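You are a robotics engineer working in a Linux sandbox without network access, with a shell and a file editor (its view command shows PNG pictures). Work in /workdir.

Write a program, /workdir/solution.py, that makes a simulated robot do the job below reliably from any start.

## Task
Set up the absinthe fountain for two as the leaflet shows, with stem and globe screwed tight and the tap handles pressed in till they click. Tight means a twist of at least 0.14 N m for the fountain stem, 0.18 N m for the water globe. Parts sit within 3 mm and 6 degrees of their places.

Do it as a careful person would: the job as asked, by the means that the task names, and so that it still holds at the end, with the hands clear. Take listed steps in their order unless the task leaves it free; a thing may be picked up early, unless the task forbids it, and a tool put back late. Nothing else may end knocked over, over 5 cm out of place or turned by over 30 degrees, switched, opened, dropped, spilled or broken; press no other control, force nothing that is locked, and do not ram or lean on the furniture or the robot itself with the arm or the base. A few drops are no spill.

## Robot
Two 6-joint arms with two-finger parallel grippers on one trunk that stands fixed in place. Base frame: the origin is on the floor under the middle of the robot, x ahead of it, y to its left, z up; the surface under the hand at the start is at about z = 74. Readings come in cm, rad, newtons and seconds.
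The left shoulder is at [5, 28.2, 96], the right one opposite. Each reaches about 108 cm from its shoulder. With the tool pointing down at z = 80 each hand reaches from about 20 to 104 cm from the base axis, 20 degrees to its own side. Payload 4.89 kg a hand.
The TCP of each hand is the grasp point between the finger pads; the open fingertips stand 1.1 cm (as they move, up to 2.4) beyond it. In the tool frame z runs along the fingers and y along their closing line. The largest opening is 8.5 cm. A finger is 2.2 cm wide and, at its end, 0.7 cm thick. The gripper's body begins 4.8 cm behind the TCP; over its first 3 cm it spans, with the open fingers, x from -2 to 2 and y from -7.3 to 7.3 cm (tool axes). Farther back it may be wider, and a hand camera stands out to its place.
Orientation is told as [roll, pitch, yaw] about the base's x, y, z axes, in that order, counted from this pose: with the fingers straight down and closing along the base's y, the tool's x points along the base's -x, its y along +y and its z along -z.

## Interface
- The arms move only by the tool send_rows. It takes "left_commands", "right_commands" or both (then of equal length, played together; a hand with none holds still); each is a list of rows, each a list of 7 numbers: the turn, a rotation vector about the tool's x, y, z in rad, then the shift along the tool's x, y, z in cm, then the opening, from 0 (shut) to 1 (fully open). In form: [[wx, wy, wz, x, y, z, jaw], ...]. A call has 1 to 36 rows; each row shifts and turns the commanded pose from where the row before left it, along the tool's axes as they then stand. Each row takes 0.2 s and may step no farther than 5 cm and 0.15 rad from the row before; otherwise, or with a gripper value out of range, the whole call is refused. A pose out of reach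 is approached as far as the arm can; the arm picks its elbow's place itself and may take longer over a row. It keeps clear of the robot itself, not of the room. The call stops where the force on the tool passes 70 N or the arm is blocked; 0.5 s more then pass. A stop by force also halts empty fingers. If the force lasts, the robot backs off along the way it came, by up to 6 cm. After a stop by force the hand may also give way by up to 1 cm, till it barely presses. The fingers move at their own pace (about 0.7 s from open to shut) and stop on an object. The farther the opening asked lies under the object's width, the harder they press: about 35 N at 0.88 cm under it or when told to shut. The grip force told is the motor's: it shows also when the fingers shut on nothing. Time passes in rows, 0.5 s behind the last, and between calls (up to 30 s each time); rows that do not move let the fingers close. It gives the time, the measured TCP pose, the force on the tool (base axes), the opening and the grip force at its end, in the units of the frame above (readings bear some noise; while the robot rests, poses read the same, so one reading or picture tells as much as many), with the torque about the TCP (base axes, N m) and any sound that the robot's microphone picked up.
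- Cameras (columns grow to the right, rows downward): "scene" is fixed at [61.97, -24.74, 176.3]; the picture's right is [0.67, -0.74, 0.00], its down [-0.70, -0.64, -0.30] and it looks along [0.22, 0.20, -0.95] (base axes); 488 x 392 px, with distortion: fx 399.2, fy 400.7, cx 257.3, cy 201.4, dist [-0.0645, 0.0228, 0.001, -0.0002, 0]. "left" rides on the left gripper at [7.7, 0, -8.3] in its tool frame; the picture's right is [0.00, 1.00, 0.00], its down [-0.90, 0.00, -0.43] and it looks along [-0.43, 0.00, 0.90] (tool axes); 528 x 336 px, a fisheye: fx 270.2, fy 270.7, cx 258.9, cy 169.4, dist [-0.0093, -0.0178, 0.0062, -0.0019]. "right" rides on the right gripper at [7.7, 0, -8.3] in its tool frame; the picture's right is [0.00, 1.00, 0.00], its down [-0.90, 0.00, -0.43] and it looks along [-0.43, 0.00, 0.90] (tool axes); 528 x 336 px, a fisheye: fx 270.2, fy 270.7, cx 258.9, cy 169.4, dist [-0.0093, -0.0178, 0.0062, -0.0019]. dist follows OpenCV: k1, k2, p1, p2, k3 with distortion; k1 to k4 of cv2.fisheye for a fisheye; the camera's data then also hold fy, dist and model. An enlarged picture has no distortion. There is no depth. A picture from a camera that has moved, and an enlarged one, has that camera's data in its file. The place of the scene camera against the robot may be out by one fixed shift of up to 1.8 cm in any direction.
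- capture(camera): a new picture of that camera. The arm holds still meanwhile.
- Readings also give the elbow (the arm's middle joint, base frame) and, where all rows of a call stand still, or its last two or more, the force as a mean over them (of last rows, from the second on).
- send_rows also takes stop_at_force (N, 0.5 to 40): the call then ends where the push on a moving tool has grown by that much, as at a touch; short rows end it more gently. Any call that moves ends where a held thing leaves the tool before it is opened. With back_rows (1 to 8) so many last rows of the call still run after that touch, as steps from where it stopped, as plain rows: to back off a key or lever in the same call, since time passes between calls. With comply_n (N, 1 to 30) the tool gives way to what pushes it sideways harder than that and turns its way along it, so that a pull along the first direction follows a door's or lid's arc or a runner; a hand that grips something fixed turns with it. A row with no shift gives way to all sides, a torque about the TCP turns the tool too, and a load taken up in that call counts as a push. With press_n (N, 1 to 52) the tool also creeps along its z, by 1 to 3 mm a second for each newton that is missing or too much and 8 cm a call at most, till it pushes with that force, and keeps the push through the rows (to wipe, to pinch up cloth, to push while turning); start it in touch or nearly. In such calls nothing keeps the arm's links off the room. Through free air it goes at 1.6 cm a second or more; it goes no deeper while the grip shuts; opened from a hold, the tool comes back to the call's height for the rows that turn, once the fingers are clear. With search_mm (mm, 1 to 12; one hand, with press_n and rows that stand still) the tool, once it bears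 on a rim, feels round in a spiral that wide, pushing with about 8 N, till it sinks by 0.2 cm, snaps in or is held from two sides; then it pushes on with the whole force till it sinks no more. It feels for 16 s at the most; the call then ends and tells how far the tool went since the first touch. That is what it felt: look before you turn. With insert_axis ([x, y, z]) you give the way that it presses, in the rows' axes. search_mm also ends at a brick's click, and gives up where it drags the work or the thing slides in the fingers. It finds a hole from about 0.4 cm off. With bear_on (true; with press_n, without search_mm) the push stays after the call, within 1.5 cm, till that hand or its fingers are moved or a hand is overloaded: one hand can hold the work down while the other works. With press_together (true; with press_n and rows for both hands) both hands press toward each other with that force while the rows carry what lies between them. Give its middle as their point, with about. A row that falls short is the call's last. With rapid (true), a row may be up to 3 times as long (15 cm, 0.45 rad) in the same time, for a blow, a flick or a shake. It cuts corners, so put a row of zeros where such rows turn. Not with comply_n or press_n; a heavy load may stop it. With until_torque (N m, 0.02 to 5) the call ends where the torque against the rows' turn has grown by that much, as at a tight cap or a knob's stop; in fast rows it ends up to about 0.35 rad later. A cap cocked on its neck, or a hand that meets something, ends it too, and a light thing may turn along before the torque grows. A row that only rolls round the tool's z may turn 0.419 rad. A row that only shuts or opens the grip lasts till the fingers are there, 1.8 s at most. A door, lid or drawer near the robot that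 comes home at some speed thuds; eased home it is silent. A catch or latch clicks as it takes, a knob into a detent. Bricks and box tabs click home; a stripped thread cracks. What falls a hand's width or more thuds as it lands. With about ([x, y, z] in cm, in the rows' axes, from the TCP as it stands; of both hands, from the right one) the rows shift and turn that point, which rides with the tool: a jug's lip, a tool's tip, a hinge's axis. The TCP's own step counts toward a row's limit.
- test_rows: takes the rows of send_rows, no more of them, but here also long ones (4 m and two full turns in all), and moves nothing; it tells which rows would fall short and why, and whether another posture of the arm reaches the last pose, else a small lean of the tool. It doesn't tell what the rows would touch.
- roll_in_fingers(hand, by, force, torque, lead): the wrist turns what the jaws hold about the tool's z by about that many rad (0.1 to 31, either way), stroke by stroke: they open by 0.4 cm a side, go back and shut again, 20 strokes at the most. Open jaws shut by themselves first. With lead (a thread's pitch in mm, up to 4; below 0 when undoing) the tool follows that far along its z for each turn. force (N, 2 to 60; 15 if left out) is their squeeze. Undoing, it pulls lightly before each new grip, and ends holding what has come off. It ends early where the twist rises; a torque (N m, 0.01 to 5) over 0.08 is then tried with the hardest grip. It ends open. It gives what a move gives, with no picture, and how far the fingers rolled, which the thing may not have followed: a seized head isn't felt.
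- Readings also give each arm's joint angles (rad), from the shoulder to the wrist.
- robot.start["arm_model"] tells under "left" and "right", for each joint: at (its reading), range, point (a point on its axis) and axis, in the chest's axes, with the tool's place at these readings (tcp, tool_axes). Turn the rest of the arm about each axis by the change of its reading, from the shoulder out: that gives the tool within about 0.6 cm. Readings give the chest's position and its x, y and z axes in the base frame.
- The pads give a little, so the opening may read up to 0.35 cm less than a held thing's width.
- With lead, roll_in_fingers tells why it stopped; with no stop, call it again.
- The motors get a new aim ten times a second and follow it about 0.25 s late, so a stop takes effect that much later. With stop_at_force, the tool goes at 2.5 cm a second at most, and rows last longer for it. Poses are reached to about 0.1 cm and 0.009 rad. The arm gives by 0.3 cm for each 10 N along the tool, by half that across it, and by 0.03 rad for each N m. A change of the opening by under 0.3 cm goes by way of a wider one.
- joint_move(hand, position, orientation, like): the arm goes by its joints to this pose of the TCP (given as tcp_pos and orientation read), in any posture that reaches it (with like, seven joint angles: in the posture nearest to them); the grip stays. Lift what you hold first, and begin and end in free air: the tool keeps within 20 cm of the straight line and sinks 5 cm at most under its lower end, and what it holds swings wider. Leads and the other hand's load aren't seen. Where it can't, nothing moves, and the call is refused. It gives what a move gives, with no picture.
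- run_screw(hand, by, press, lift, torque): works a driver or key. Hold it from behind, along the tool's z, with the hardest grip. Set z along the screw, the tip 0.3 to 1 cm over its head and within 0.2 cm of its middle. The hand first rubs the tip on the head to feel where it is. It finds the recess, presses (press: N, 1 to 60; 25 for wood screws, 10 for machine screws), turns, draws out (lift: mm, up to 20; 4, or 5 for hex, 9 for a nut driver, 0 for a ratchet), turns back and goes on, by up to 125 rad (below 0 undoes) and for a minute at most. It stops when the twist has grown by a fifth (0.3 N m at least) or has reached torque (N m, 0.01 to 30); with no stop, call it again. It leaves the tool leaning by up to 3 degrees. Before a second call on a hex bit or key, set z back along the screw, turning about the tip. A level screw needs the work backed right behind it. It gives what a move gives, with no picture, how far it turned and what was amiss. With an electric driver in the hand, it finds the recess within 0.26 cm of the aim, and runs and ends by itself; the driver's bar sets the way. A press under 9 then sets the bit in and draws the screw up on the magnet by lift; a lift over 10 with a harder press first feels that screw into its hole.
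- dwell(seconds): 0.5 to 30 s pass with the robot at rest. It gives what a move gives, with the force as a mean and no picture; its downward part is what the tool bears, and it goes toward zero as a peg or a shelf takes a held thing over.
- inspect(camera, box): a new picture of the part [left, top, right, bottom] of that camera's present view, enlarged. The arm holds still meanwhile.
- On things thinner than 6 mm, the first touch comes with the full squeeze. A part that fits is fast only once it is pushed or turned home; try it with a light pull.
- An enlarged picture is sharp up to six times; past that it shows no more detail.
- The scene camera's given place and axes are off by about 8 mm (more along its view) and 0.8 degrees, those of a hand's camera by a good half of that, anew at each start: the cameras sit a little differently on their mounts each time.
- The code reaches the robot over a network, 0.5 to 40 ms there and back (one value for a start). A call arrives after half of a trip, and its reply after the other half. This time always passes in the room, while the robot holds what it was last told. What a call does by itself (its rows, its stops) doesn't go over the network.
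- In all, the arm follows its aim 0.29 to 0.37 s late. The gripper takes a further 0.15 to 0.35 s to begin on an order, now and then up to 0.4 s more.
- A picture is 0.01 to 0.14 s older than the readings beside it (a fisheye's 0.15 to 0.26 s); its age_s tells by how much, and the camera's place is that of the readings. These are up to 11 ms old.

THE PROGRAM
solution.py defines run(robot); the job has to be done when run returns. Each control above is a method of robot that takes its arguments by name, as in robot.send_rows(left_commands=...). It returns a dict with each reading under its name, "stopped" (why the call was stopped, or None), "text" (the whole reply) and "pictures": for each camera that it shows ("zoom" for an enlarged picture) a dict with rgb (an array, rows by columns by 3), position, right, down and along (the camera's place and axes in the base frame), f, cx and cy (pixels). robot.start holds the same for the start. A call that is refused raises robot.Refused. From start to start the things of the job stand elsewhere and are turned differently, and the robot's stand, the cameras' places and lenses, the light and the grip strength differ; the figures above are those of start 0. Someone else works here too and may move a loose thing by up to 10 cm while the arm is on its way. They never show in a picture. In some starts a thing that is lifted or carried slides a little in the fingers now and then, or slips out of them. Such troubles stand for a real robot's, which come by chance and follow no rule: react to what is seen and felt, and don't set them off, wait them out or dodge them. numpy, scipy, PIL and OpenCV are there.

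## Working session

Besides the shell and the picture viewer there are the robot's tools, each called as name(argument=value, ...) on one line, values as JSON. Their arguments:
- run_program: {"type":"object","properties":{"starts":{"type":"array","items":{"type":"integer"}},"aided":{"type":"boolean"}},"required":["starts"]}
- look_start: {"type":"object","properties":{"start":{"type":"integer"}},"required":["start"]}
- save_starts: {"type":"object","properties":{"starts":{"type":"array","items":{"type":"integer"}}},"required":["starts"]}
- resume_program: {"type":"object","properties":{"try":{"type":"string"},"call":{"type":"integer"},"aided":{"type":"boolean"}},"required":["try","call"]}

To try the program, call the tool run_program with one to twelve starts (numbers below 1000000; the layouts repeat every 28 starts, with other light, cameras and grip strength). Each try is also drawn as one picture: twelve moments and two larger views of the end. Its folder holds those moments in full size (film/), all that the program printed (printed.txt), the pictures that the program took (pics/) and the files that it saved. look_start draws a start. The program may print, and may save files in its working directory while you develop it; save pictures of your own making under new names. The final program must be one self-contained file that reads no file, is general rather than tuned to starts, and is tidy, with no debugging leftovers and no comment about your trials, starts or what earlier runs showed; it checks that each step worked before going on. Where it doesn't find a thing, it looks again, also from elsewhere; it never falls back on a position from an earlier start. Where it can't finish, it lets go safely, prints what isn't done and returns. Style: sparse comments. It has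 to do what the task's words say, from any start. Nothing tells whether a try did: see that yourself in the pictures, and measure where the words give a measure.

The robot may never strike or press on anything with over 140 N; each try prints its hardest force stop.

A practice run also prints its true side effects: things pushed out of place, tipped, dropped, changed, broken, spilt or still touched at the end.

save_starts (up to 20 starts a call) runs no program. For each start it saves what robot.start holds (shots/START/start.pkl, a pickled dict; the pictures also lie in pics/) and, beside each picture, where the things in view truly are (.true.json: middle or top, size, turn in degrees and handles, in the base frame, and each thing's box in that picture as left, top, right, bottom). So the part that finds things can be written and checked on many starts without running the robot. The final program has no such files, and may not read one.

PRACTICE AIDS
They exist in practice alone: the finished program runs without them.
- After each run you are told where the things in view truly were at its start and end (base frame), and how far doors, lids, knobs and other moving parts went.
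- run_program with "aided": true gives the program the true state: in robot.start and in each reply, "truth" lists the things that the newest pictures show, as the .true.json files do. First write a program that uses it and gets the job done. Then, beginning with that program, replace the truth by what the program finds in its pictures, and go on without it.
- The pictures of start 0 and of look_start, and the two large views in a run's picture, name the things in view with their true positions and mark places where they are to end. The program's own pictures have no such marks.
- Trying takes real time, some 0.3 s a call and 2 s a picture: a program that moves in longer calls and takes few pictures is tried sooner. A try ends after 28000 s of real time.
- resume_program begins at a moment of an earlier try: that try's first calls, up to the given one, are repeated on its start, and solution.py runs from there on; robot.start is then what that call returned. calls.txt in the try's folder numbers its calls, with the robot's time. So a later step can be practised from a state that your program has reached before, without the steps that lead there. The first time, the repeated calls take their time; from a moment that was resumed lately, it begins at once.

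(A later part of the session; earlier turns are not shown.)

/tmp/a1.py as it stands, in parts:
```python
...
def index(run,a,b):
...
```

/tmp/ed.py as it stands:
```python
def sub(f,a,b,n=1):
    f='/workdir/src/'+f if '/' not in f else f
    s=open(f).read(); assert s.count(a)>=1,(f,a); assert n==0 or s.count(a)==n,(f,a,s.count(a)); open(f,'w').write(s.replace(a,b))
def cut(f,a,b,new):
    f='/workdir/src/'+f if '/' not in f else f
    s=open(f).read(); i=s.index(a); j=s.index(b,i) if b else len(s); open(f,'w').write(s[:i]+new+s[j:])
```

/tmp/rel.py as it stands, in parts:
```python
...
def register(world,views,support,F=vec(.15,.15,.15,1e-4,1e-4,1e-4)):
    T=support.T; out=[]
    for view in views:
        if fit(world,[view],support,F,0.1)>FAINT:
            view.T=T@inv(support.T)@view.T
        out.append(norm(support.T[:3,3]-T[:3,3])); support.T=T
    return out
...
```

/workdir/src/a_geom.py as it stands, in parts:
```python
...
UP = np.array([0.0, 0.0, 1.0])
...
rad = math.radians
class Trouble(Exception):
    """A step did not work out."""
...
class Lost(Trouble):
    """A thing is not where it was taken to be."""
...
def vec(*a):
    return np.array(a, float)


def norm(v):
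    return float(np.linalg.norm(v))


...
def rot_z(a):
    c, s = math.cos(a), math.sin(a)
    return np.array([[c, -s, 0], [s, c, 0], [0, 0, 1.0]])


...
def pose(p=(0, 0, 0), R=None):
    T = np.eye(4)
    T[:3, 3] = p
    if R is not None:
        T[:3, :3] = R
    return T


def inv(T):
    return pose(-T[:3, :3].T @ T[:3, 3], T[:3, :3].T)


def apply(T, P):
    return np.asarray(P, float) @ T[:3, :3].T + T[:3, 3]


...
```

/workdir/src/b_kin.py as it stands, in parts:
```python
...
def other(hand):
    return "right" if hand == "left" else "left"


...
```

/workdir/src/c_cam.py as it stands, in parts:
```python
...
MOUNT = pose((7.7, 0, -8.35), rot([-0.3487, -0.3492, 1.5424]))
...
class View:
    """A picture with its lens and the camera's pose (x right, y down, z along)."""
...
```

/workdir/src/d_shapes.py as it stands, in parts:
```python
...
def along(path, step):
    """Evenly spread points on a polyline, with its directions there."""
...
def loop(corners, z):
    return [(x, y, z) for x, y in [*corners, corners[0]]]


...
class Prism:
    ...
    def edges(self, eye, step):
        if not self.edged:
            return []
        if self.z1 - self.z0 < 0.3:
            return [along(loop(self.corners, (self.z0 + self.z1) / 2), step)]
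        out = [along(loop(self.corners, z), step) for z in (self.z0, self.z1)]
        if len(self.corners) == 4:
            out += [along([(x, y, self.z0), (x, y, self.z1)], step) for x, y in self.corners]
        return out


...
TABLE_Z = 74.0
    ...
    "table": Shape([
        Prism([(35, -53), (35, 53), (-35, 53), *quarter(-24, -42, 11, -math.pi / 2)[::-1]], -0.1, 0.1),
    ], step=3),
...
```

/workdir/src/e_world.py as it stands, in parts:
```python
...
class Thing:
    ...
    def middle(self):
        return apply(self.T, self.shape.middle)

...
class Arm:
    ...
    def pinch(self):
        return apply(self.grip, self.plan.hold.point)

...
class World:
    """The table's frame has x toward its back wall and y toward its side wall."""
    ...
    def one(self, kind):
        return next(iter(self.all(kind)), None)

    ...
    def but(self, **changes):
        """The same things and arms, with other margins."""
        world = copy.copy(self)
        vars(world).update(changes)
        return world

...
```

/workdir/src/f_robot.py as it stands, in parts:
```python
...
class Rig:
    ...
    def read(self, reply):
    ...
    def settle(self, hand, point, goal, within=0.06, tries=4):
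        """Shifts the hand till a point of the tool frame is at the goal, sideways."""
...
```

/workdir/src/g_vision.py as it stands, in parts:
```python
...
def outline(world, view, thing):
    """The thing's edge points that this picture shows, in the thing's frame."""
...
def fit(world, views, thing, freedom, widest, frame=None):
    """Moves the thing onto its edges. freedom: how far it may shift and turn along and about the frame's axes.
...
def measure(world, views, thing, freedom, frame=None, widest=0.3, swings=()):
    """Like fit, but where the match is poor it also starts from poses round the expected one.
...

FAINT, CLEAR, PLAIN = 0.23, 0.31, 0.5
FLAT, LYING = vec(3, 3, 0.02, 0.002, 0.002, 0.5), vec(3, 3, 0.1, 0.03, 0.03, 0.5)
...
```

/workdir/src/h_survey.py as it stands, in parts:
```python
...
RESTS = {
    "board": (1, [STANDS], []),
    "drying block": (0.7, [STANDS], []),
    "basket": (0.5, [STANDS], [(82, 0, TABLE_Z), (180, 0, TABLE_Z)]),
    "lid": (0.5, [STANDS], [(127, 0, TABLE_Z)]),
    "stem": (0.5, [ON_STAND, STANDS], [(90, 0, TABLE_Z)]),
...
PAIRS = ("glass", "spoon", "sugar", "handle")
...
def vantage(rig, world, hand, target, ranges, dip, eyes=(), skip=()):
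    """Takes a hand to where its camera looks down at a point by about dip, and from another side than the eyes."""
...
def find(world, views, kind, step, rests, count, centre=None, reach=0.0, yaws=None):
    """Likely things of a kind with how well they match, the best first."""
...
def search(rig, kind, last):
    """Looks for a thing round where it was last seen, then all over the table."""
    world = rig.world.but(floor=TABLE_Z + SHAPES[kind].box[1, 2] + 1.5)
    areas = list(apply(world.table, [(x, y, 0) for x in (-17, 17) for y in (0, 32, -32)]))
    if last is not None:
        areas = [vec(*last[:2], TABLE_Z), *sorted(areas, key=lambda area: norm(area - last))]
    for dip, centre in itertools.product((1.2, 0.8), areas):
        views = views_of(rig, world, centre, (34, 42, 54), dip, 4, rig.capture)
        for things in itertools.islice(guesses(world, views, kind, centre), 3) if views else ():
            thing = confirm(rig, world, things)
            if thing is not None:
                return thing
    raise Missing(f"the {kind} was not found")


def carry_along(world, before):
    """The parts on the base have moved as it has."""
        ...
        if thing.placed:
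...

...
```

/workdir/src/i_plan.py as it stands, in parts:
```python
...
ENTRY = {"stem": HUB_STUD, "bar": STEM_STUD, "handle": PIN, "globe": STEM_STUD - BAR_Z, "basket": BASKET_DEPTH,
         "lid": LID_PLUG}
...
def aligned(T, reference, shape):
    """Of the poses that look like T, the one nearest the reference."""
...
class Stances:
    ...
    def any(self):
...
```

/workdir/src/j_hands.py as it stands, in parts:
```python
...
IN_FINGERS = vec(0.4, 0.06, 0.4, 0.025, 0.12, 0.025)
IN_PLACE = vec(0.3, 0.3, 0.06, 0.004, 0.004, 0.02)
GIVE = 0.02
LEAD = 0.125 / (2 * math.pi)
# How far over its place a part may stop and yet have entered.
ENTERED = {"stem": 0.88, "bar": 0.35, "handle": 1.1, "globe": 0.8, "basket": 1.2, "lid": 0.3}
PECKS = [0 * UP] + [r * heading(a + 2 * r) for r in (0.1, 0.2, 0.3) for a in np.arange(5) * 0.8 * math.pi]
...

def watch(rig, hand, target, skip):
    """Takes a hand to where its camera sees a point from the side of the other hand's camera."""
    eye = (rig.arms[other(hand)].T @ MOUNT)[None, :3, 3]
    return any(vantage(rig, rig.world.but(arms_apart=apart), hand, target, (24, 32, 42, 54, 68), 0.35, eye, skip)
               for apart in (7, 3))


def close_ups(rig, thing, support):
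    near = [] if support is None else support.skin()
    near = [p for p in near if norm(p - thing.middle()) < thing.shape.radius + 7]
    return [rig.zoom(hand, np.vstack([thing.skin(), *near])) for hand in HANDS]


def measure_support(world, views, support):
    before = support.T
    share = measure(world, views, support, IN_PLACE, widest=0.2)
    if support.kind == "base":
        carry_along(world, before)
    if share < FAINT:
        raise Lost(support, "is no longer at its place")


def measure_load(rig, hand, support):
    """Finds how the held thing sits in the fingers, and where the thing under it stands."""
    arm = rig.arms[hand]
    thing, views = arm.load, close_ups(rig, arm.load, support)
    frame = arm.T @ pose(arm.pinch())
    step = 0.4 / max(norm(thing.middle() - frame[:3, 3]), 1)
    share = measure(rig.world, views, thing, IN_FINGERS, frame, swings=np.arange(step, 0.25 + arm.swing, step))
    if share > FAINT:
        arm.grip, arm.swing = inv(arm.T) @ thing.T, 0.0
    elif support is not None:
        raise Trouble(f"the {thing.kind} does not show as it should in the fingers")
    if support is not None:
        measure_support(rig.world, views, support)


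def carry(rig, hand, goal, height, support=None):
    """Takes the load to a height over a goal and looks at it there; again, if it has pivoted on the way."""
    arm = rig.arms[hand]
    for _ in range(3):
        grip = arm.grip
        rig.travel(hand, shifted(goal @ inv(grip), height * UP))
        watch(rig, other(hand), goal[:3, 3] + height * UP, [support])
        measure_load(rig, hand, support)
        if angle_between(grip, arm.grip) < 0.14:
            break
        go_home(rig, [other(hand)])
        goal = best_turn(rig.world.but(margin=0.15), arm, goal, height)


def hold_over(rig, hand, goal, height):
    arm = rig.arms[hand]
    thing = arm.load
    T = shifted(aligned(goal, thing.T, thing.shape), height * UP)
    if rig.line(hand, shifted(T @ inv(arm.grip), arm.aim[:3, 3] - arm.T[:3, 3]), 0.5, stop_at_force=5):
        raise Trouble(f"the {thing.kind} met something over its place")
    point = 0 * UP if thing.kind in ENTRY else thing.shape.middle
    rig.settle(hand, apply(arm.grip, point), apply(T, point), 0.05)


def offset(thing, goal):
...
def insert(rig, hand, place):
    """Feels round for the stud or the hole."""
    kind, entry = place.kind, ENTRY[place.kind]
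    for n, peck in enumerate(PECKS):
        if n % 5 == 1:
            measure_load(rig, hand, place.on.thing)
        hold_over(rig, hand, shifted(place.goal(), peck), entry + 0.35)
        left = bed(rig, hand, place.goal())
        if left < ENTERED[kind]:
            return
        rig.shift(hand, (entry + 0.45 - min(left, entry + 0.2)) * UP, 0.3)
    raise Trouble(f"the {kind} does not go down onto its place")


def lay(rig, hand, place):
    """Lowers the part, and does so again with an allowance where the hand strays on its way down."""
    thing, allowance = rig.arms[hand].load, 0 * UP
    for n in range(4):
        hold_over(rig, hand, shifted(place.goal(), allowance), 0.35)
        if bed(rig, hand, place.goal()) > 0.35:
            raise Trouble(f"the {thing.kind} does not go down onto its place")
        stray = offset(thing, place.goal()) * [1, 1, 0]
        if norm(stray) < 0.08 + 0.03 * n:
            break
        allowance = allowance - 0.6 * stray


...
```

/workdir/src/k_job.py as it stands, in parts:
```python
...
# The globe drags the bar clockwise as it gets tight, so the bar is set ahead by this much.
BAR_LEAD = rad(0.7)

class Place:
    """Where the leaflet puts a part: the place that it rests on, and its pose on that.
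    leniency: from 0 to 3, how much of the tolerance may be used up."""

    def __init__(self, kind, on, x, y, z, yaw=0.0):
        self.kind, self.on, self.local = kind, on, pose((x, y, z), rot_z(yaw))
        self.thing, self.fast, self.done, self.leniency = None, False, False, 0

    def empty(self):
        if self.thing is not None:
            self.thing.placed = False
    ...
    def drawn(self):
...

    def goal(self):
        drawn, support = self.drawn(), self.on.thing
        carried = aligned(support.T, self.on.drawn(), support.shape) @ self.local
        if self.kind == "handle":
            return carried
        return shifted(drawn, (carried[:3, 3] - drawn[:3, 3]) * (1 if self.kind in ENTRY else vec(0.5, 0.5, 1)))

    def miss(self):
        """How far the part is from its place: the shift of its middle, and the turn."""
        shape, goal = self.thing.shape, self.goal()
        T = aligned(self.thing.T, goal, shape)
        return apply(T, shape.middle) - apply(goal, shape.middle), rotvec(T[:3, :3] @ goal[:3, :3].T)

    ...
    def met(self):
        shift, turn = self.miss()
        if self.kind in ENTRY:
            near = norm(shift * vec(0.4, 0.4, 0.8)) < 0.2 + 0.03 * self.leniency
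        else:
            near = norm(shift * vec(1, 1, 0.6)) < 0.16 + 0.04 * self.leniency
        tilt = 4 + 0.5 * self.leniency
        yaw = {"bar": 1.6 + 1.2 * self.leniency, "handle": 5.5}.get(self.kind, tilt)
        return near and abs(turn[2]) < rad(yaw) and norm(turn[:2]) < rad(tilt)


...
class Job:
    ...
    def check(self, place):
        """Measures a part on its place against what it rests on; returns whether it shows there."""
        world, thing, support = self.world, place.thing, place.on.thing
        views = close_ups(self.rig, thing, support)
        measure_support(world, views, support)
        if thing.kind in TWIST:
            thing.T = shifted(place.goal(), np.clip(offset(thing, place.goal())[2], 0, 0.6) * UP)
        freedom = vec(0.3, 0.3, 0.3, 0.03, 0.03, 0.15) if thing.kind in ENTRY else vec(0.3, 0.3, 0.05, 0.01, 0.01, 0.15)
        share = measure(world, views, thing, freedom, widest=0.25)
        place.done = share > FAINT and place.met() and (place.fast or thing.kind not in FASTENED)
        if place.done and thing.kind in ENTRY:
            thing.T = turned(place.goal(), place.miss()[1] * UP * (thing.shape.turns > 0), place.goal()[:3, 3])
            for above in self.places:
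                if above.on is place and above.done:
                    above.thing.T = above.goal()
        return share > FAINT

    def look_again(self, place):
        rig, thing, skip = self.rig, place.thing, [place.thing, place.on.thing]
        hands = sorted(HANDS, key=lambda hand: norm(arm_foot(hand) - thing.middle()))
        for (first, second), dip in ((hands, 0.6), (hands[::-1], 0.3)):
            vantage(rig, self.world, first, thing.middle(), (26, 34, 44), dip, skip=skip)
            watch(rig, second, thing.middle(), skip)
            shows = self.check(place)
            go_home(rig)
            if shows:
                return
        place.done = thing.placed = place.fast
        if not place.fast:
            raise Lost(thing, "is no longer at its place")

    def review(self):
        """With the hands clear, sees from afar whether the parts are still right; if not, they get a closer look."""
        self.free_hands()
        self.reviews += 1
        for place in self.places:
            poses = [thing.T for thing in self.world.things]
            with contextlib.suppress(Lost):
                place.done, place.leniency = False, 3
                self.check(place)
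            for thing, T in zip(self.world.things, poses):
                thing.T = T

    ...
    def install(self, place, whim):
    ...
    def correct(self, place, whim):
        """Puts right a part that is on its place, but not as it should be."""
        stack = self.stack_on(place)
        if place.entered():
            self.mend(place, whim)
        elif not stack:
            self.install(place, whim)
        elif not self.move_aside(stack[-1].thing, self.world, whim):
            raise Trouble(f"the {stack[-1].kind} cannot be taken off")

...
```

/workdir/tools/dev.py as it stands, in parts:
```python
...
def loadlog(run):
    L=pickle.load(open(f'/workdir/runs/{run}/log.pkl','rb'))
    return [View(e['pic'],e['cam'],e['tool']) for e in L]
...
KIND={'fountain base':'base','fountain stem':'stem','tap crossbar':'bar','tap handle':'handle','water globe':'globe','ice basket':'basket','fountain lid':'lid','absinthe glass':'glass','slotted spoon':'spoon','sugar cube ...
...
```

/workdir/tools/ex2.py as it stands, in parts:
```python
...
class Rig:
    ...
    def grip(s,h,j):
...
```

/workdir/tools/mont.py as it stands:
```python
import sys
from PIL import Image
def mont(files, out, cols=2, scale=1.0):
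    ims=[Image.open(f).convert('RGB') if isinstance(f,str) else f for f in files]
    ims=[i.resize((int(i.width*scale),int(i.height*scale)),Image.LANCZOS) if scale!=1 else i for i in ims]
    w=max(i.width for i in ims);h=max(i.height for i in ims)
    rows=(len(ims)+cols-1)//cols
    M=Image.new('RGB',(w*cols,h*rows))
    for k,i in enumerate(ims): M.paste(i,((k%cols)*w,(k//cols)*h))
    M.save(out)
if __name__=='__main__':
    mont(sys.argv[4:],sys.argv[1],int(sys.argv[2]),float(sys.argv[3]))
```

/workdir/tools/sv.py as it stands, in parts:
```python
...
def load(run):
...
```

```bash
cd /workdir; export OMP_NUM_THREADS=1; cat > /tmp/e1.py <<'E'
exec(open('/tmp/ed.py').read())
sub('d_shapes.py','''        if self.z1 - self.z0 < 0.3:
            return [along(loop(self.corners, (self.z0 + self.z1) / 2), step)]
''','''        if self.z1 - self.z0 < 0.15:
            return [along(loop(self.corners, (self.z0 + self.z1) / 2), step)]
''')
sub('d_shapes.py','''[::-1]], -0.1, 0.1),''','''[::-1]], -0.05, 0.05),''')
sub('g_vision.py','''FAINT, CLEAR, PLAIN = ''','''def register(world, view, thing):
    """Shifts the picture's camera till the thing shows just where it is taken to be."""
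    T = thing.T
    if fit(world, [view], thing, vec(0.15, 0.15, 0.15, 1e-4, 1e-4, 1e-4), 0.1) > FAINT:
        view.T = T @ inv(thing.T) @ view.T
    thing.T = T


FAINT, CLEAR, PLAIN = ''')
sub('h_survey.py','''    if last is not None:
        areas = [vec(*last[:2], TABLE_Z), *sorted(areas, key=lambda area: norm(area - last))]
    for dip, centre in itertools.product((1.2, 0.8), areas):
''','''    groups = [areas] if last is None else [[vec(*last[:2], TABLE_Z)], sorted(areas, key=lambda area: norm(area - last))]
    for dip, centre in (look for group in groups for look in itertools.product((1.2, 0.8), group)):
''')
cut('j_hands.py','def watch(','def close_ups','''def watch(rig, hand, target, skip, dip=0.35, again=False):
    """Takes a hand to where its camera sees a point from the side of the other camera, or of its own last view."""
    eye = (rig.arms[hand if again else other(hand)].T @ MOUNT)[None, :3, 3]
    return any(vantage(rig, rig.world.but(arms_apart=apart), hand, target, (24, 32, 42, 54, 68), dip, eye, skip)
               for apart in (7, 3))


''')
cut('j_hands.py','def measure_support(','def carry(','''def measure_support(world, views, support):
    """Measures what a part goes on, and makes the pictures agree on it. One picture alone tells no depth."""
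    before, shown = support.T, np.array([len(outline(world, view, support)[0]) for view in views])
    x, y, _ = support.middle() - views[shown.argmax()].T[:3, 3]
    freedom = IN_PLACE * vec(1 if shown.min() > 0.2 * shown.max() else 0.03, 1, 1, 1, 1, 1)
    share = measure(world, views, support, freedom, pose(support.middle(), rot_z(math.atan2(y, x))), 0.2)
    if support.kind == "base":
        carry_along(world, before)
    if share < FAINT:
        raise Lost(support, "is no longer at its place")
    for view in views:
        register(world, view, support)


def measure_load(rig, hand, support):
    """Finds how the held thing sits in the fingers, and where the thing under it stands."""
    arm = rig.arms[hand]
    thing, views = arm.load, close_ups(rig, arm.load, support)
    if support is not None:
        measure_support(rig.world, views, support)
    frame = arm.T @ pose(arm.pinch())
    step = 0.4 / max(norm(thing.middle() - frame[:3, 3]), 1)
    share = measure(rig.world, views, thing, IN_FINGERS, frame, swings=np.arange(step, 0.25 + arm.swing, step))
    if share > FAINT:
        arm.grip, arm.swing = inv(arm.T) @ thing.T, 0.0
    elif support is not None:
        raise Trouble(f"the {thing.kind} does not show as it should in the fingers")


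''')
sub('j_hands.py','''goal[:3, 3] + height * UP, [support])''','''goal[:3, 3] + height * UP, [support], DIPS.get(arm.load.kind, 0.35))''')
sub('j_hands.py','''GIVE = 0.02
''','''GIVE = 0.02
# How steeply the free hand's camera is to look down at a part, where a low view won't do.
DIPS = {"spoon": 0.8}
''')
sub('j_hands.py','''    point = 0 * UP if thing.kind in ENTRY else thing.shape.middle
    rig.settle(hand, apply(arm.grip, point), apply(T, point), 0.05)
''','''    rig.settle(hand, arm.grip[:3, 3], T[:3, 3], 0.05)
''')
sub('j_hands.py','''        if n % 5 == 1:
            measure_load''','''        if n % 5 == 1:
            watch(rig, other(hand), place.goal()[:3, 3] + entry * UP, [place.on.thing], again=True)
            measure_load''')
sub('j_hands.py','''    thing, allowance = rig.arms[hand].load, 0 * UP
''','''    thing, allowance = rig.arms[hand].load, place.allowance
''')
sub('j_hands.py','''        stray = offset(thing, place.goal()) * [1, 1, 0]
''','''        stray = (thing.T - place.goal())[:3, 3] * [1, 1, 0] - place.allowance
''')
sub('k_job.py','''BAR_LEAD = rad(0.7)''','''BAR_LEAD = rad(0.3)''')
sub('k_job.py','''    leniency: from 0 to 3, how much of the tolerance may be used up."""''','''    leniency: from 0 to 3, how much of the tolerance may be used up; error: how far a loose part was seen from the
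    drawn place; allowance: how far off it is aimed, after misses."""''')
sub('k_job.py','''        self.thing, self.fast, self.done, self.leniency = None, False, False, 0
''','''        self.thing, self.fast, self.done, self.leniency = None, False, False, 0
        self.error, self.allowance = 0 * UP, 0 * UP
''')
cut('k_job.py','    def goal(self):','    def miss(self):','''    def goal(self):
        """Where a support is off, the part goes halfway between its place on that and the drawn one."""
        support = self.on.thing
        carried = aligned(support.T, self.on.drawn(), support.shape) @ self.local
        return carried if self.kind == "handle" else pose(carried[:3, 3] - self.on.error / 2, self.drawn()[:3, :3])

''')
sub('k_job.py','''< 0.16 + 0.04 * self.leniency''','''< 0.13 + 0.05 * self.leniency''')
sub('k_job.py','''{"bar": 1.6 + 1.2 * self.leniency, "handle": 5.5}''','''{"bar": (1.2, 1.7, 2.3, 5.2)[self.leniency], "handle": 5.5}''')
sub('k_job.py','''        if place.done and thing.kind in ENTRY:
''','''        if share > FAINT and thing.kind not in ENTRY:
            place.error = place.miss()[0] * [1, 1, 0] + place.on.error / 2
        if place.done and thing.kind in ENTRY:
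''')
sub('k_job.py','''        elif not stack:
            self.install(place, whim)''','''        elif not stack:
            if norm(place.miss()[0]) < 0.4:
                place.allowance = place.allowance - 0.4 * place.miss()[0] * [1, 1, 0]
            self.install(place, whim)''')
sub('k_job.py','''            watch(rig, second, thing.middle(), skip)''','''            watch(rig, second, thing.middle(), skip, DIPS.get(thing.kind, 0.35))''')
E
python /tmp/e1.py; cat /tmp/ed.py; cat tools/sv.py | head -50; sed -n 1,60p tools/fake.py
```

```text
def sub(f,a,b,n=1):
    f='/workdir/src/'+f if '/' not in f else f
    s=open(f).read(); assert s.count(a)>=1,(f,a); assert n==0 or s.count(a)==n,(f,a,s.count(a)); open(f,'w').write(s.replace(a,b))
def cut(f,a,b,new):
    f='/workdir/src/'+f if '/' not in f else f
    s=open(f).read(); i=s.index(a); j=s.index(b,i) if b else len(s); open(f,'w').write(s[:i]+new+s[j:])
"""Replays the survey's finder. usage: sv.py [-v] [kinds,..] runs"""
exec(open('/workdir/tools/dev.py').read())
import os
def load(run):
    D=pickle.load(open(f'/tmp/sv/{run}.pk','rb')); V=[]
    for pic,cam,tool,op,others,T in D['views']:
        v=View(pic,cam,tool); v.opening,v.others,v.T=op,others,T; V.append(v)
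    w=World(); w.table=D['table']; w.things=[Thing(k,T) for k,T in D['things']]
    return w,V,D['truth']
def off(truth,t):
    c=[u for u in truth if KIND.get(u['name'])==t.kind]
    return min((norm(u['centre']-t.middle()) for u in c),default=-1)
if __name__=='__main__':
  args=[a for a in sys.argv[1:] if a[0]!='-']; VERB='-v' in sys.argv
  for run in args or sorted(f[:-3] for f in os.listdir('/tmp/sv')):
    w,V,truth=load(run); t0=time.process_time(); line=[]
    _find=globals().get('_find',find)
    def find(world,views,kind,*a,**k):
        t1=time.process_time(); r=_find(world,views,kind,*a,**k)
        line.append(f"{kind[:5]}:"+','.join((f"{s:.2f}" if not VERB else "%.2f/%.2f/%.2f"%t.info)+('' if 0<=off(truth,t)<0.8 else 'x' if off(truth,t)>0 else '?') for s,t in r)+(f'({time.process_time()-t1:.0f}s)' if VERB else ''))
        return r
    list_parts(w,V)
    bad=[(t.kind,t.middle().round().tolist()) for t in w.things if off(truth,t)>0.8 and t.kind!='leaflet']
    print(run,f'{time.process_time()-t0:.0f}s','BAD' if bad or w.missing else 'ok',bad or '',w.missing or '',' '.join(line),flush=True)
"""Offline check of the job's logic: kinematic robot, oracle vision. usage: fake.py [-v] [-d] starts..."""
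exec(open('/workdir/tools/pl1.py').read().split("if __name__")[0])
import traceback,os
WORLDS=pickle.load(open('/workdir/tools/worlds.pk','rb'))
def truth_world(n):
    w=World(); w.table=WORLDS[n][0]; w.things=[Thing(k,T) for k,T in WORLDS[n][1]]
    for h,a in w.arms.items(): a.T=a.aim=home(h)
    return w
VERB='-v' in sys.argv; DIST='-d' in sys.argv
class Fake:
    class Refused(Exception): pass
    def __init__(s,n):
        s.w=truth_world(n); s.start=pickle.load(open(f'/workdir/shots/{n}/start.pkl','rb')); s.rng=np.random.default_rng(n); s.t=0; s.calls=0; s.pics=0
        s.places=leaflet_places(s.w.one('base')); s.hold={h:None for h in HANDS}; s.cmd={h:home(h) for h in HANDS}; s.F={h:0 for h in HANDS}; s.tq={h:0 for h in HANDS}
        for t in s.w.things: t.turn=0; t.clicked=False; t.rest=t.T.copy()
        s.start={**s.start,**s.reply(None,'')}; s.hits=set(); s.slips=set()
    def reply(s,stopped,text):
        r=dict(stopped=stopped,text=text,time=s.t)
        for h,a in s.w.arms.items():
            r[h+'_tcp_pos']=a.T[:3,3].tolist(); r[h+'_orientation']=Rotation.from_matrix(a.T[:3,:3]@TOOL_DOWN.T).as_euler('xyz').tolist()
            r[h+'_ft_force']=[0,0,s.F[h]]; r[h+'_ft_torque']=[0,0,s.tq[h]]; r[h+'_gripper_width']=a.width
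        return r
    def seat(s,t):
        for p in s.places:
            if p.kind==t.kind and norm((t.middle()-apply(p.drawn(),t.shape.middle))[:2])<0.35:
                z=p.drawn()[2,3]
                if t.kind in TWIST: z+=max(0,0.5-LEAD*t.turn)
                if t.kind=='handle' and not t.clicked: z+=0.3
                return z-t.T[2,3],p
        if norm((t.middle()-apply(t.rest,t.shape.middle))[:2])<0.4: return t.rest[2,3]-t.T[2,3],None
        return TABLE_Z-t.skin()[:,2].min(),None
    def grab(s,h,jaw):
        a=s.w.arms[h]
        if s.hold[h] is not None:
            if jaw>a.width: t=s.hold[h]; t.T=shifted(t.T,s.seat(t)[0]*UP); s.hold[h]=a.load=None; a.width=jaw; s.F[h]=s.tq[h]=0; s.cmd[h]=a.T
            return
        if jaw<a.width-0.01:
            tip=fingertip(max(jaw,0.1)); G=np.mgrid[-1.1:1.1:9j,-a.width/2:a.width/2:0.04,tip-3.75:tip:31j].reshape(3,-1).T
            for t in s.w.things:
                if norm(t.middle()-a.T[:3,3])<t.shape.radius+4:
                    y=G[t.distance(apply(a.T,G),0.1)<0.02,1]
                    if len(y) and np.ptp(y)>jaw:
                        s.hold[h]=a.load=t; a.width=np.ptp(y); a.grip=shifted(inv(a.T)@t.T,vec(0,-(y.min()+y.max())/2,0)); return
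        a.width=jaw
    def send_rows(s,left_commands=None,right_commands=None,stop_at_force=None,until_torque=None):
        s.calls+=1; stopped=None; text=''; C={h:c for h,c in (('left',left_commands),('right',right_commands)) if c}
        n=len(next(iter(C.values()))); assert 1<=n<=36 and all(len(c)==n for c in C.values()); assert stop_at_force is None or .5<=stop_at_force<=40
        for k in range(n):
            s.t+=0.2
            for h,c in C.items():
                r=vec(*c[k]); a=s.w.arms[h]; assert np.isfinite(r).all() and 0<=r[6]<=1
                if norm(r[:3])>0.15 or norm(r[3:6])>5: print('  REFUSED',norm(r[:3]),norm(r[3:6])); raise s.Refused('row too long')
                before=s.cmd[h]; T=s.cmd[h]=before@pose(r[3:6],rot(r[:3])); t=s.hold[h]; q=joints_for(h,T)
                if joint_room(q)[0]<0: print('  OUT OF REACH',h,T[:3,3],q); s.cmd[h]=before; stopped='blocked'; break
                a.T=T
                if t is not None:
                    t.T=T@a.grip; deep,p=s.seat(t); s.F[h]=0
                    if p and t.kind in TWIST and deep>-0.3:
                        t.turn+=yaw_of(before@inv(T)); s.tq[h]=max(0,t.turn-0.5/LEAD)*0.65; deep=s.seat(t)[0]
                        if until_torque and s.tq[h]>until_torque+0.05: stopped='torque'
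```

```bash
cd /workdir; export OMP_NUM_THREADS=1; cat > /tmp/e1.py <<'E'
exec(open('/tmp/ed.py').read())
sub('k_job.py','''            poses = [thing.T for thing in self.world.things]
''','''            poses, error = [thing.T for thing in self.world.things], place.error
''')
sub('k_job.py','''                self.check(place)
            for thing, T in zip''','''                self.check(place)
            place.error = error
            for thing, T in zip''')
E
python /tmp/e1.py; ls /tmp/sv; sed -n 60,140p tools/fake.py; (timeout 560 python tools/sv.py > /tmp/o1 2>&1 & timeout 560 python tools/fake.py 1 6 > /tmp/o2 2>&1; wait); sed -E 's/board.*spoon:/spoon:/; s/ bar:.*//' /tmp/o1 | cut -c1-200; tail -30 /tmp/o2
```

```text
009_start0.pk
009_start8.pk
010_start1.pk
010_start10.pk
010_start11.pk
010_start14.pk
010_start17.pk
010_start3.pk
010_start4.pk
010_start8.pk
011_start14.pk
011_start3.pk
011_start7.pk
012_start0.pk
012_start10.pk
012_start11.pk
012_start17.pk
012_start4.pk
012_start6.pk
                        if until_torque and s.tq[h]>until_torque+0.05: stopped='torque'
                    if deep>0:
                        a.T=shifted(T,deep*UP); t.T=a.T@a.grip; s.F[h]=deep/0.025
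                        if stop_at_force and s.F[h]>stop_at_force: stopped='force'; s.F[h]=0
                        if t.kind=='handle' and p and s.F[h]>3 and not t.clicked: t.clicked=True; text='heard: snap'
                    if DIST and t not in s.slips and not p and -deep>2 and s.rng.random()<0.02:
                        s.slips.add(t); s.hold[h]=a.load=None; a.width=r[6]*8.5; stopped='left the tool'
                        rests=RESTS[t.kind][2]+RESTS[t.kind][1][-1:]; tx,ty,z=rests[s.rng.integers(len(rests))]; z=74
                        s.drop(t,pose(R=rot_z(s.rng.uniform(0,6.3)))@resting(t.shape,(rad(tx),rad(ty),0),z),'slip')
                s.grab(h,r[6]*8.5)
                if norm(r[:6])>0:
                    B=gripper_balls(a.width); P=np.vstack([apply(a.T,B[:,:3]),arm_at(h,q)[1][0]]); rr=np.r_[B[:,3],ARM_RADII]
                    for u in s.w.things:
                        if u is not s.hold[h] and (h,u) not in s.hits and (d:=(u.distance(P,rr)-rr).min())<-0.05: s.hits.add((h,u)); print('  HIT',h,u.kind,round(d,2),'call',s.calls,TAG[0])
                    if (P[:,2]-rr).min()<73.97: print('  HIT table',TAG[0])
            if stopped: break
        if stopped:
            for h in C: s.cmd[h]=s.w.arms[h].T
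        s.t+=0.5+(0.7 if n==1 else 0)
        return s.reply(stopped,text)
    def drop(s,t,T0,why):
        for r in np.r_[np.full(30,10),np.full(100,30)]:
            c=t.middle()*[1,1,0]+s.rng.uniform(3,r)*heading(s.rng.uniform(0,6.3)); T=shifted(T0,c); P=apply(T,t.shape.skin)
            if s.w.from_rim(P).min()>2 and s.w.distance(P,np.full(len(P),3.),[u for u in s.w.things if u is not t],False).min()>2: t.T=t.rest=T; print('  *',why,t.kind,c[:2].round(),f'tilt {math.degrees(tilt_of(T)):.0f}'); return
    def capture(s,camera): s.pics+=1; return dict(pictures={camera:s.start['pictures'][camera].copy()})
    def inspect(s,camera,box): s.pics+=1; return dict(pictures={'zoom':s.start['pictures'][camera].copy()})
TAG=['']
def fit(world,views,thing,freedom,widest,frame=None):
    c=[u for u in R.w.things if u.kind==thing.kind]; u=min(c,key=lambda u:norm(u.middle()-thing.middle()))
    if norm(u.middle()-thing.middle())>0.7 or abs(tilt_of(u.T)-tilt_of(thing.T))>0.3: return 0.1
    thing.T=aligned(u.T,thing.T,u.shape); return 0.55
def find(world,views,kind,step,rests,count,centre=None,reach=0.,yaws=None):
    return [(0.5,Thing(kind,u.T)) for u in R.w.all(kind) if norm((u.middle()-centre)[:2])<reach and all(norm(u.middle()-t.middle())>1 for t in world.all(kind))]
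def leaning(world,views,guess): return 0.0,guess
def is_gone(thing,views): return min(norm(u.middle()-thing.middle()) for u in R.w.all(thing.kind))>3
_arc=free_arc
def free_arc(*a):
    r=_arc(*a); LINE.append(f'a{math.degrees(r):.0f}'); return r
def survey(rig):
    rig.world.table=R.w.table
    for k in RESTS:
        while k not in FURNITURE and len(R.w.all(k))<(2 if k in PAIRS else 1):
            t=Thing(k,pose((70,0,74))); t.turn=0; t.clicked=False; R.w.things.append(t); R.drop(t,resting(t.shape),'added')
    rig.world.things=[Thing(t.kind,t.T) for t in R.w.things]
_take=take
def take(rig,p):
    G=inv(p.grip); k=p.thing.kind
    LINE.append(f"{k[:3]}:{p.hand[0].upper()}{math.degrees(math.acos(-G[2,2])):.0f}{'f' if G[2,0]>1e-3 else ''}"+('rough' if p.hold.rough else f'h{n}' if (n:=(HOLDS[k]+FALLEN_HOLDS.get(k,[])).index(p.hold)) else '')+('' if p.final else '>'))
    u=min(R.w.all(k),key=lambda u:norm(u.middle()-p.thing.middle()))
    if DIST and R.rng.random()<0.15 and not p.thing.placed: R.drop(u,shifted(resting(u.shape,rotvec(u.T[:3,:3])),0*UP),'moved')
    return _take(rig,p)
def traced(name):
    f=globals()[name]
    def g(*a,**k):
        TAG[0]=name; t0=time.process_time(); r=f(*a,**k); CPU[name]+=time.process_time()-t0
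        if VERB: print('   ',name,f'{R.t:.0f}s cpu {time.process_time()-t0:.1f}',r if name=='vantage' else '')
        if name=='vantage' and not r: LINE.append('(blind)')
        return r
    globals()[name]=g
for _n in ('take','put','set_down','screw','press','vantage','let_go','search','trapped_parts','plan_move','go_home'): traced(_n)
for n in [int(a) for a in sys.argv[1:] if a[0]!='-']:
    R=Fake(n); LINE=[]; CPU=collections.Counter(); t0=time.process_time(); print(f'== {n}',flush=True)
    try: run(R)
    except Exception: traceback.print_exc()
    off=[p.kind for p in R.places if min(norm(t.middle()-apply(p.drawn(),t.shape.middle)) for t in R.w.all(p.kind))>0.3]
    print(' ',' '.join(LINE)); print(f'  sim {R.t:.0f}s calls {R.calls} pics {R.pics} cpu {time.process_time()-t0:.0f}s',{k:round(v) for k,v in CPU.items() if v>5},'OFF' if off else 'OK',off or '',flush=True)
009_start0 75s BAD [('handle', [110.0, -20.0, 76.0])] [('basket', array([106.411, -22.874,  75.949])), ('globe', array([108.798, -31.176,  79.241]))] spoon:0.43,0.32x,0.28x
009_start8 36s ok   spoon:0.45,0.18x,0.15x
010_start1 40s BAD [('base', [86.0, 22.0, 77.0]), ('spoon:0.40x,0.16x,0.09x
010_start10 73s BAD [('spoon:0.45,0.24x,0.20x
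010_start11 43s ok   spoon:0.52,0.18x,0.09x
010_start14 41s ok   spoon:0.50,0.17x
010_start17 40s BAD  [('sugar', array([66.903, 48.373, 74.802]))] spoon:0.45,0.19x
010_start3 62s BAD  [('globe', array([110.894, -33.959,  79.216]))] spoon:0.46,0.31x,0.22x
010_start4 42s ok   spoon:0.50,0.22x,0.20x
010_start8 43s ok   spoon:0.47,0.19x,0.08x
011_start14 44s ok   spoon:0.50,0.16x,0.08x
== 1
The fountain is set up.
  ste:L38 a135 bar:L38f han:L30 han:L22 glo:L46 a135 bas:L22 lid:L22 gla:L46 gla:R62 spo:L38h1 spo:L38h1 sug:R54f sug:L38
  sim 964s calls 310 pics 183 cpu 50s {'plan_move': 25, 'trapped_parts': 12, 'put': 12} OK 
== 6
The fountain is set up.
  sug:R12> ste:L54 a120 bar:R38 han:L38h1 han:L38h1 glo:L54 a90 bas:L46 lid:L46 gla:L46 gla:R46 spo:L38h1 spo:L38h1 sug:L46 sug:R46
  sim 1043s calls 354 pics 190 cpu 50s {'plan_move': 24, 'trapped_parts': 11, 'put': 9, 'screw': 5} OK 
```

```bash
cd /workdir; export OMP_NUM_THREADS=1; cat > tools/sv2.py <<'E'
"""Replays the survey's finder for some kinds on recent logs. usage: sv2.py kinds runs"""
exec(open('/workdir/tools/dev.py').read())
def survey_of(run):
    E=[]
    with open(f'/workdir/runs/{run}/log.pk','rb') as f:
        while len({e['cam'] for e in E if e['tag']!='survey'})<2: E.append(pickle.load(f))
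    mounts={e['cam']:inv(e['tool'])@e['T'] for e in E if e['tag']!='survey' or len(e['things'])>2}
    V=[]
    for e in E:
        if len(e['things'])<=2 and e['cam']!='scene' and e['pic'].get('model')=='fisheye':
            v=View(e['pic'],e['cam'],e['tool']); v.opening,v.others,v.T,v.e=e['opening'],e['others'],e['tool']@mounts[e['cam']],e; V.append(v)
    e=next(e for e in E if len(e['things'])>2); w=World(); w.table=e['table']; w.things=[Thing(k,T) for k,T in e['things']]
    return w,V,[u for e in E for u in e['truth']]
if __name__=='__main__':
  for run in sys.argv[2:]:
    w,V,truth=survey_of(run); every=w.things; out=[]
    for kind in sys.argv[1].split(','):
        w.things=[t for t in every if t.kind not in list(RESTS)[list(RESTS).index(kind):]]
        r=find(w,V,kind,RESTS[kind][0],RESTS[kind][1],4 if kind in PAIRS else 3)
        out.append(kind+' '+' '.join(f"{s:.2f}"+('' if min(norm(u['centre']-t.middle()) for u in truth if KIND.get(u['name'])==kind)<.8 else 'x') for s,t in r))
    print(run,len(V),*out,flush=True)
E
R="016_start9 016_start13 016_start14 016_start15 016_start16 016_start18 014_start1 014_start2 014_start3 014_start5 014_start7 013_start0 013_start4 013_start10 013_start17"; sed 's#/workdir/src/#/tmp/src_bak_0600/#' tools/dev.py > /tmp/dev_old.py; sed 's#/workdir/tools/dev.py#/tmp/dev_old.py#' tools/sv2.py > /tmp/sv2_old.py; (timeout 560 python tools/sv2.py spoon $R > /tmp/o1 2>&1 & timeout 560 python /tmp/sv2_old.py spoon $R > /tmp/o2 2>&1; wait); paste /tmp/o1 /tmp/o2
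```

```text
016_start9 10 spoon 0.53 0.48 0.38x 0.29x	016_start9 10 spoon 0.49 0.43 0.41x 0.27x
016_start13 10 spoon 0.54 0.53 0.30x 0.28x	016_start13 10 spoon 0.49 0.49 0.29x 0.27x
016_start14 10 spoon 0.62 0.61 0.31x 0.29x	016_start14 10 spoon 0.59 0.57 0.31x 0.26x
016_start15 10 spoon 0.56 0.53 0.32x 0.31x	016_start15 10 spoon 0.50 0.48 0.36x 0.33x
016_start16 10 spoon 0.53 0.48 0.42x 0.38x	016_start16 10 spoon 0.49 0.44 0.43x 0.40x
016_start18 10 spoon 0.54 0.50 0.30x 0.27x	016_start18 10 spoon 0.48 0.46 0.28x 0.25x
014_start1 10 spoon 0.53 0.53 0.28x 0.27x	014_start1 10 spoon 0.49 0.49 0.28x 0.27x
014_start2 10 spoon 0.57 0.52 0.40x 0.28x	014_start2 10 spoon 0.53 0.48 0.39x 0.30x
014_start3 10 spoon 0.56 0.55 0.32x 0.30x	014_start3 10 spoon 0.50 0.48 0.33x 0.28x
014_start5 10 spoon 0.52 0.50 0.42x 0.27x	014_start5 10 spoon 0.47 0.45x 0.44 0.27x
014_start7 10 spoon 0.55 0.54 0.30x 0.29x	014_start7 10 spoon 0.50 0.49 0.30x 0.29x
013_start0 10 spoon 0.53 0.51 0.41x 0.38x	013_start0 10 spoon 0.47 0.45 0.37x 0.35x
013_start4 10 spoon 0.64 0.57 0.31x 0.30x	013_start4 10 spoon 0.59 0.54 0.31x 0.30x
013_start10 10 spoon 0.52 0.52 0.30x 0.29x	013_start10 10 spoon 0.47 0.46 0.28x 0.22x
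013_start17 10 spoon 0.56 0.55 0.39x 0.31x	013_start17 10 spoon 0.52 0.50 0.36x 0.34x
```

```bash
cd /workdir && ls && ls src tools && wc -l src/*.py && ps aux | grep -v grep | grep python | head; cat tools/mk.sh; cat tools/ex5.py
```

```text
__pycache__
pics
runs
shots
solution.py
src
start0
tools
view
src:
a_geom.py
b_kin.py
c_cam.py
d_shapes.py
e_world.py
f_robot.py
g_vision.py
h_survey.py
i_plan.py
j_hands.py
k_job.py

tools:
dev.py
dropplan.py
ex2.py
ex3.py
ex4.py
ex5.py
ex6.py
ex_head.py
fake.py
mk.sh
mkworlds.py
mont.py
moves.py
pl1.py
pl3.py
refine.py
score.py
sheet.py
sv.py
sv2.py
svcache.py
track.py
truth.py
worlds.pk
   127 src/a_geom.py
   106 src/b_kin.py
   156 src/c_cam.py
   217 src/d_shapes.py
   212 src/e_world.py
   131 src/f_robot.py
   317 src/g_vision.py
   251 src/h_survey.py
   296 src/i_plan.py
   282 src/j_hands.py
   330 src/k_job.py
  2425 total
#!/bin/bash
cd /workdir; cat src/*.py tools/ex5.py $1 > solution.py; python3 -m py_compile solution.py && wc -l solution.py


import pickle, time, json, traceback, os
def f2(a,n=2): return np.round(np.array(a,float),n).tolist()
TAG=['']; NPIC=[0]; VERB=[1]
KIND={'fountain base':'base','fountain stem':'stem','tap crossbar':'bar','tap handle':'handle','water globe':'globe','ice basket':'basket','fountain lid':'lid','absinthe glass':'glass','slotted spoon':'spoon','sugar cube':'sugar','peg board':'board','drying block':'drying block','spoon rest':'spoon rest','leaflet':'leaflet'}
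DBG=open('dbg.txt','w',buffering=1); SPY=[]
def dbg(*a): print(f'[{SPY[0].n} {SPY[0].t:.0f}s]',*a,file=DBG)
T00=time.time()
class Spy:
    def __init__(s,robot): s.robot=robot; s.start=robot.start; s.truth=robot.start.get('truth',[]); s.n=0; s.t=0; s.Refused=robot.Refused; SPY[:]=[s]
    def __getattr__(s,name):
        f=getattr(s.robot,name)
        def call(**kw):
            r=f(**kw); s.n+=1; s.t=r.get('time',s.t)
            if 'truth' in r and name in('capture','inspect'): s.truth=r['truth']
            if name not in('capture','inspect'):
                hands=[h for h in HANDS if h+'_commands' in kw] or [kw.get('hand','left')]; h=hands[0]
                opts={k:(f2(v) if isinstance(v,list) else v) for k,v in kw.items() if 'commands' not in k}
                extra=[l for l in r['text'].split('\n') if l and not l.startswith(('left','right','time','chest','truth','- ','Truth'))]
                dbg('  .',h[0],len(kw.get(h+'_commands',[])),opts or '',f2(r[h+'_tcp_pos']),'F',f2(r.get(h+'_mean force',r[h+'_ft_force']),1),'T',f2(r[h+'_ft_torque']),'w',r[h+'_gripper_width'],r[h+'_gripper_force'],r['stopped'] or '',' '.join(extra)[:260])
            return r
        return call
_view=Rig.view
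def _logview(rig,camera,picture):
    v=_view(rig,camera,picture)
    if picture is not rig.robot.start['pictures'][camera]:
        pic={k:x for k,x in picture.items()}
        with open('log.pk','ab') as f:
            pickle.dump(dict(tag=TAG[0],cam=camera,pic=pic,tool=v.tool,opening=v.opening,others=v.others,truth=rig.robot.truth,T=v.T,call=rig.robot.n,
                table=rig.world.table,things=[(t.kind,t.T) for t in rig.world.things]),f)
        v.index=NPIC[0]; NPIC[0]+=1
    return v
Rig.view=_logview
def terr(t):
    c=[u for u in SPY[0].truth if KIND.get(u['name'])==t.kind]
    if not c: return ''
    u=min(c,key=lambda u:norm(u['centre']-t.middle()))
    dy=math.degrees(wrap(yaw_of(t.T)-rad(u['yaw']),2*math.pi/t.shape.turns)) if t.shape.turns else 0
    return f"err {f2(t.middle()-u['centre'])} yaw {dy:.0f} tilt {math.degrees(tilt_of(t.T)):.1f}/{u['tilt']}"
_fit=fit
def fit(world,views,thing,freedom,widest,frame=None):
    T=thing.T; m=thing.middle(); s=_fit(world,views,thing,freedom,widest,frame)
    if len(views)<4: dbg('fit',thing.kind,[v.index for v in views],f'share {s:.2f} moved',f2(thing.middle()-m),f'{math.degrees(norm(rotvec((inv(T)@thing.T)[:3,:3]))):.1f}deg',terr(thing))
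    return s
def traced(name,owner=None):
    f=globals()[name] if owner is None else getattr(owner,name)
    def g(*a,**k):
        P=[x for x in a if isinstance(x,Plan)]
        if P and name=='take':
            p=P[0]; G=inv(p.grip); dbg('PLAN',p.thing.kind,p.hand,f'pitch {math.degrees(math.acos(-G[2,2])):.0f}','flip' if G[2,0]>1e-3 else '','hold',f'rough{p.hold.width:.1f}' if p.hold.rough else (HOLDS[p.thing.kind]+FALLEN_HOLDS.get(p.thing.kind,[])).index(p.hold),p.final,'at',f2(p.thing.middle(),1),f'wall {time.time()-T00:.0f} cpu {time.process_time():.0f}')
        else: dbg('>',name)
        TAG[0]=name
        r=f(*a,**k)
        if name in('bed','watch','screw','free_arc'): dbg('<',name,r if isinstance(r,bool) else f2(r,3))
        if name=='tighten': dbg('< twists',f2(a[4]))
        if name=='doubt': dbg('< DOUBT',a[1].kind,f2(a[1].middle(),1),terr(a[1]))
        if name=='check': dbg('< CHECK',a[1].kind,'seen',r,'done',a[1].done,'miss',f2(a[1].miss()[0]),f2(np.degrees(a[1].miss()[1]),1))
        if name=='survey':
            for t in a[0].world.things: dbg('   found',t.kind,f2(t.middle(),1),terr(t))
            dbg('   missing',a[0].world.missing)
        return r
    if owner is None: globals()[name]=g
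    else: setattr(owner,name,g)
for _n in ('take','put','set_down','screw','press','watch','let_go','survey','bed','tighten','free_arc','put_aside','best_turn','search','check_base','measure_load'): traced(_n)
for _n in ('check','look_again','mend','review','doubt'): traced(_n,Job)
_advance=Job.advance; BAD=collections.Counter(); LIMIT=[5,2600]
def advance(job,whim):
    place=job.undone()[0]
    if job.rig.robot.t>LIMIT[1]:
        dbg('TIME CAP'); print('time cap; undone',[p.kind for p in job.undone()]); job.places=[p for p in job.places if p.done]; return
    if BAD[place]>=LIMIT[0]:
        gone=[place]
        for p in job.places:
            if p.on in gone and not p.done and not (p.on.thing is not None and p.on.thing.placed): gone.append(p)
        print('dropped',[p.kind for p in gone]); dbg('DROPPED',[p.kind for p in gone])
        for p in gone:
            if p.thing is not None and p.thing.placed: p.done=True
            else: job.places.remove(p)
        job.world.missing.clear()
        return
    try: _advance(job,whim)
    except (Trouble,job.rig.robot.Refused) as e:
        BAD[place]+=1; dbg('TROUBLE',place.kind,e)
        if isinstance(e,Missing): BAD[place]=99; raise Trouble(str(e))
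        raise
    except Exception as e:
        BAD[place]+=1; dbg('BUG',traceback.format_exc()); raise Trouble(f'BUG {e!r}')
Job.advance=advance
_run=run
def run(robot): _run(Spy(robot))
_search=search
def search(rig,kind,last):
    t=_search(rig,kind,last); dbg('< FOUND',kind,f2(t.middle(),1),terr(t)); return t
```

```bash
cd /workdir && bash tools/mk.sh && rm -rf /tmp/src_bak_0620 && cp -r src /tmp/src_bak_0620
```

```text
2519 solution.py
```

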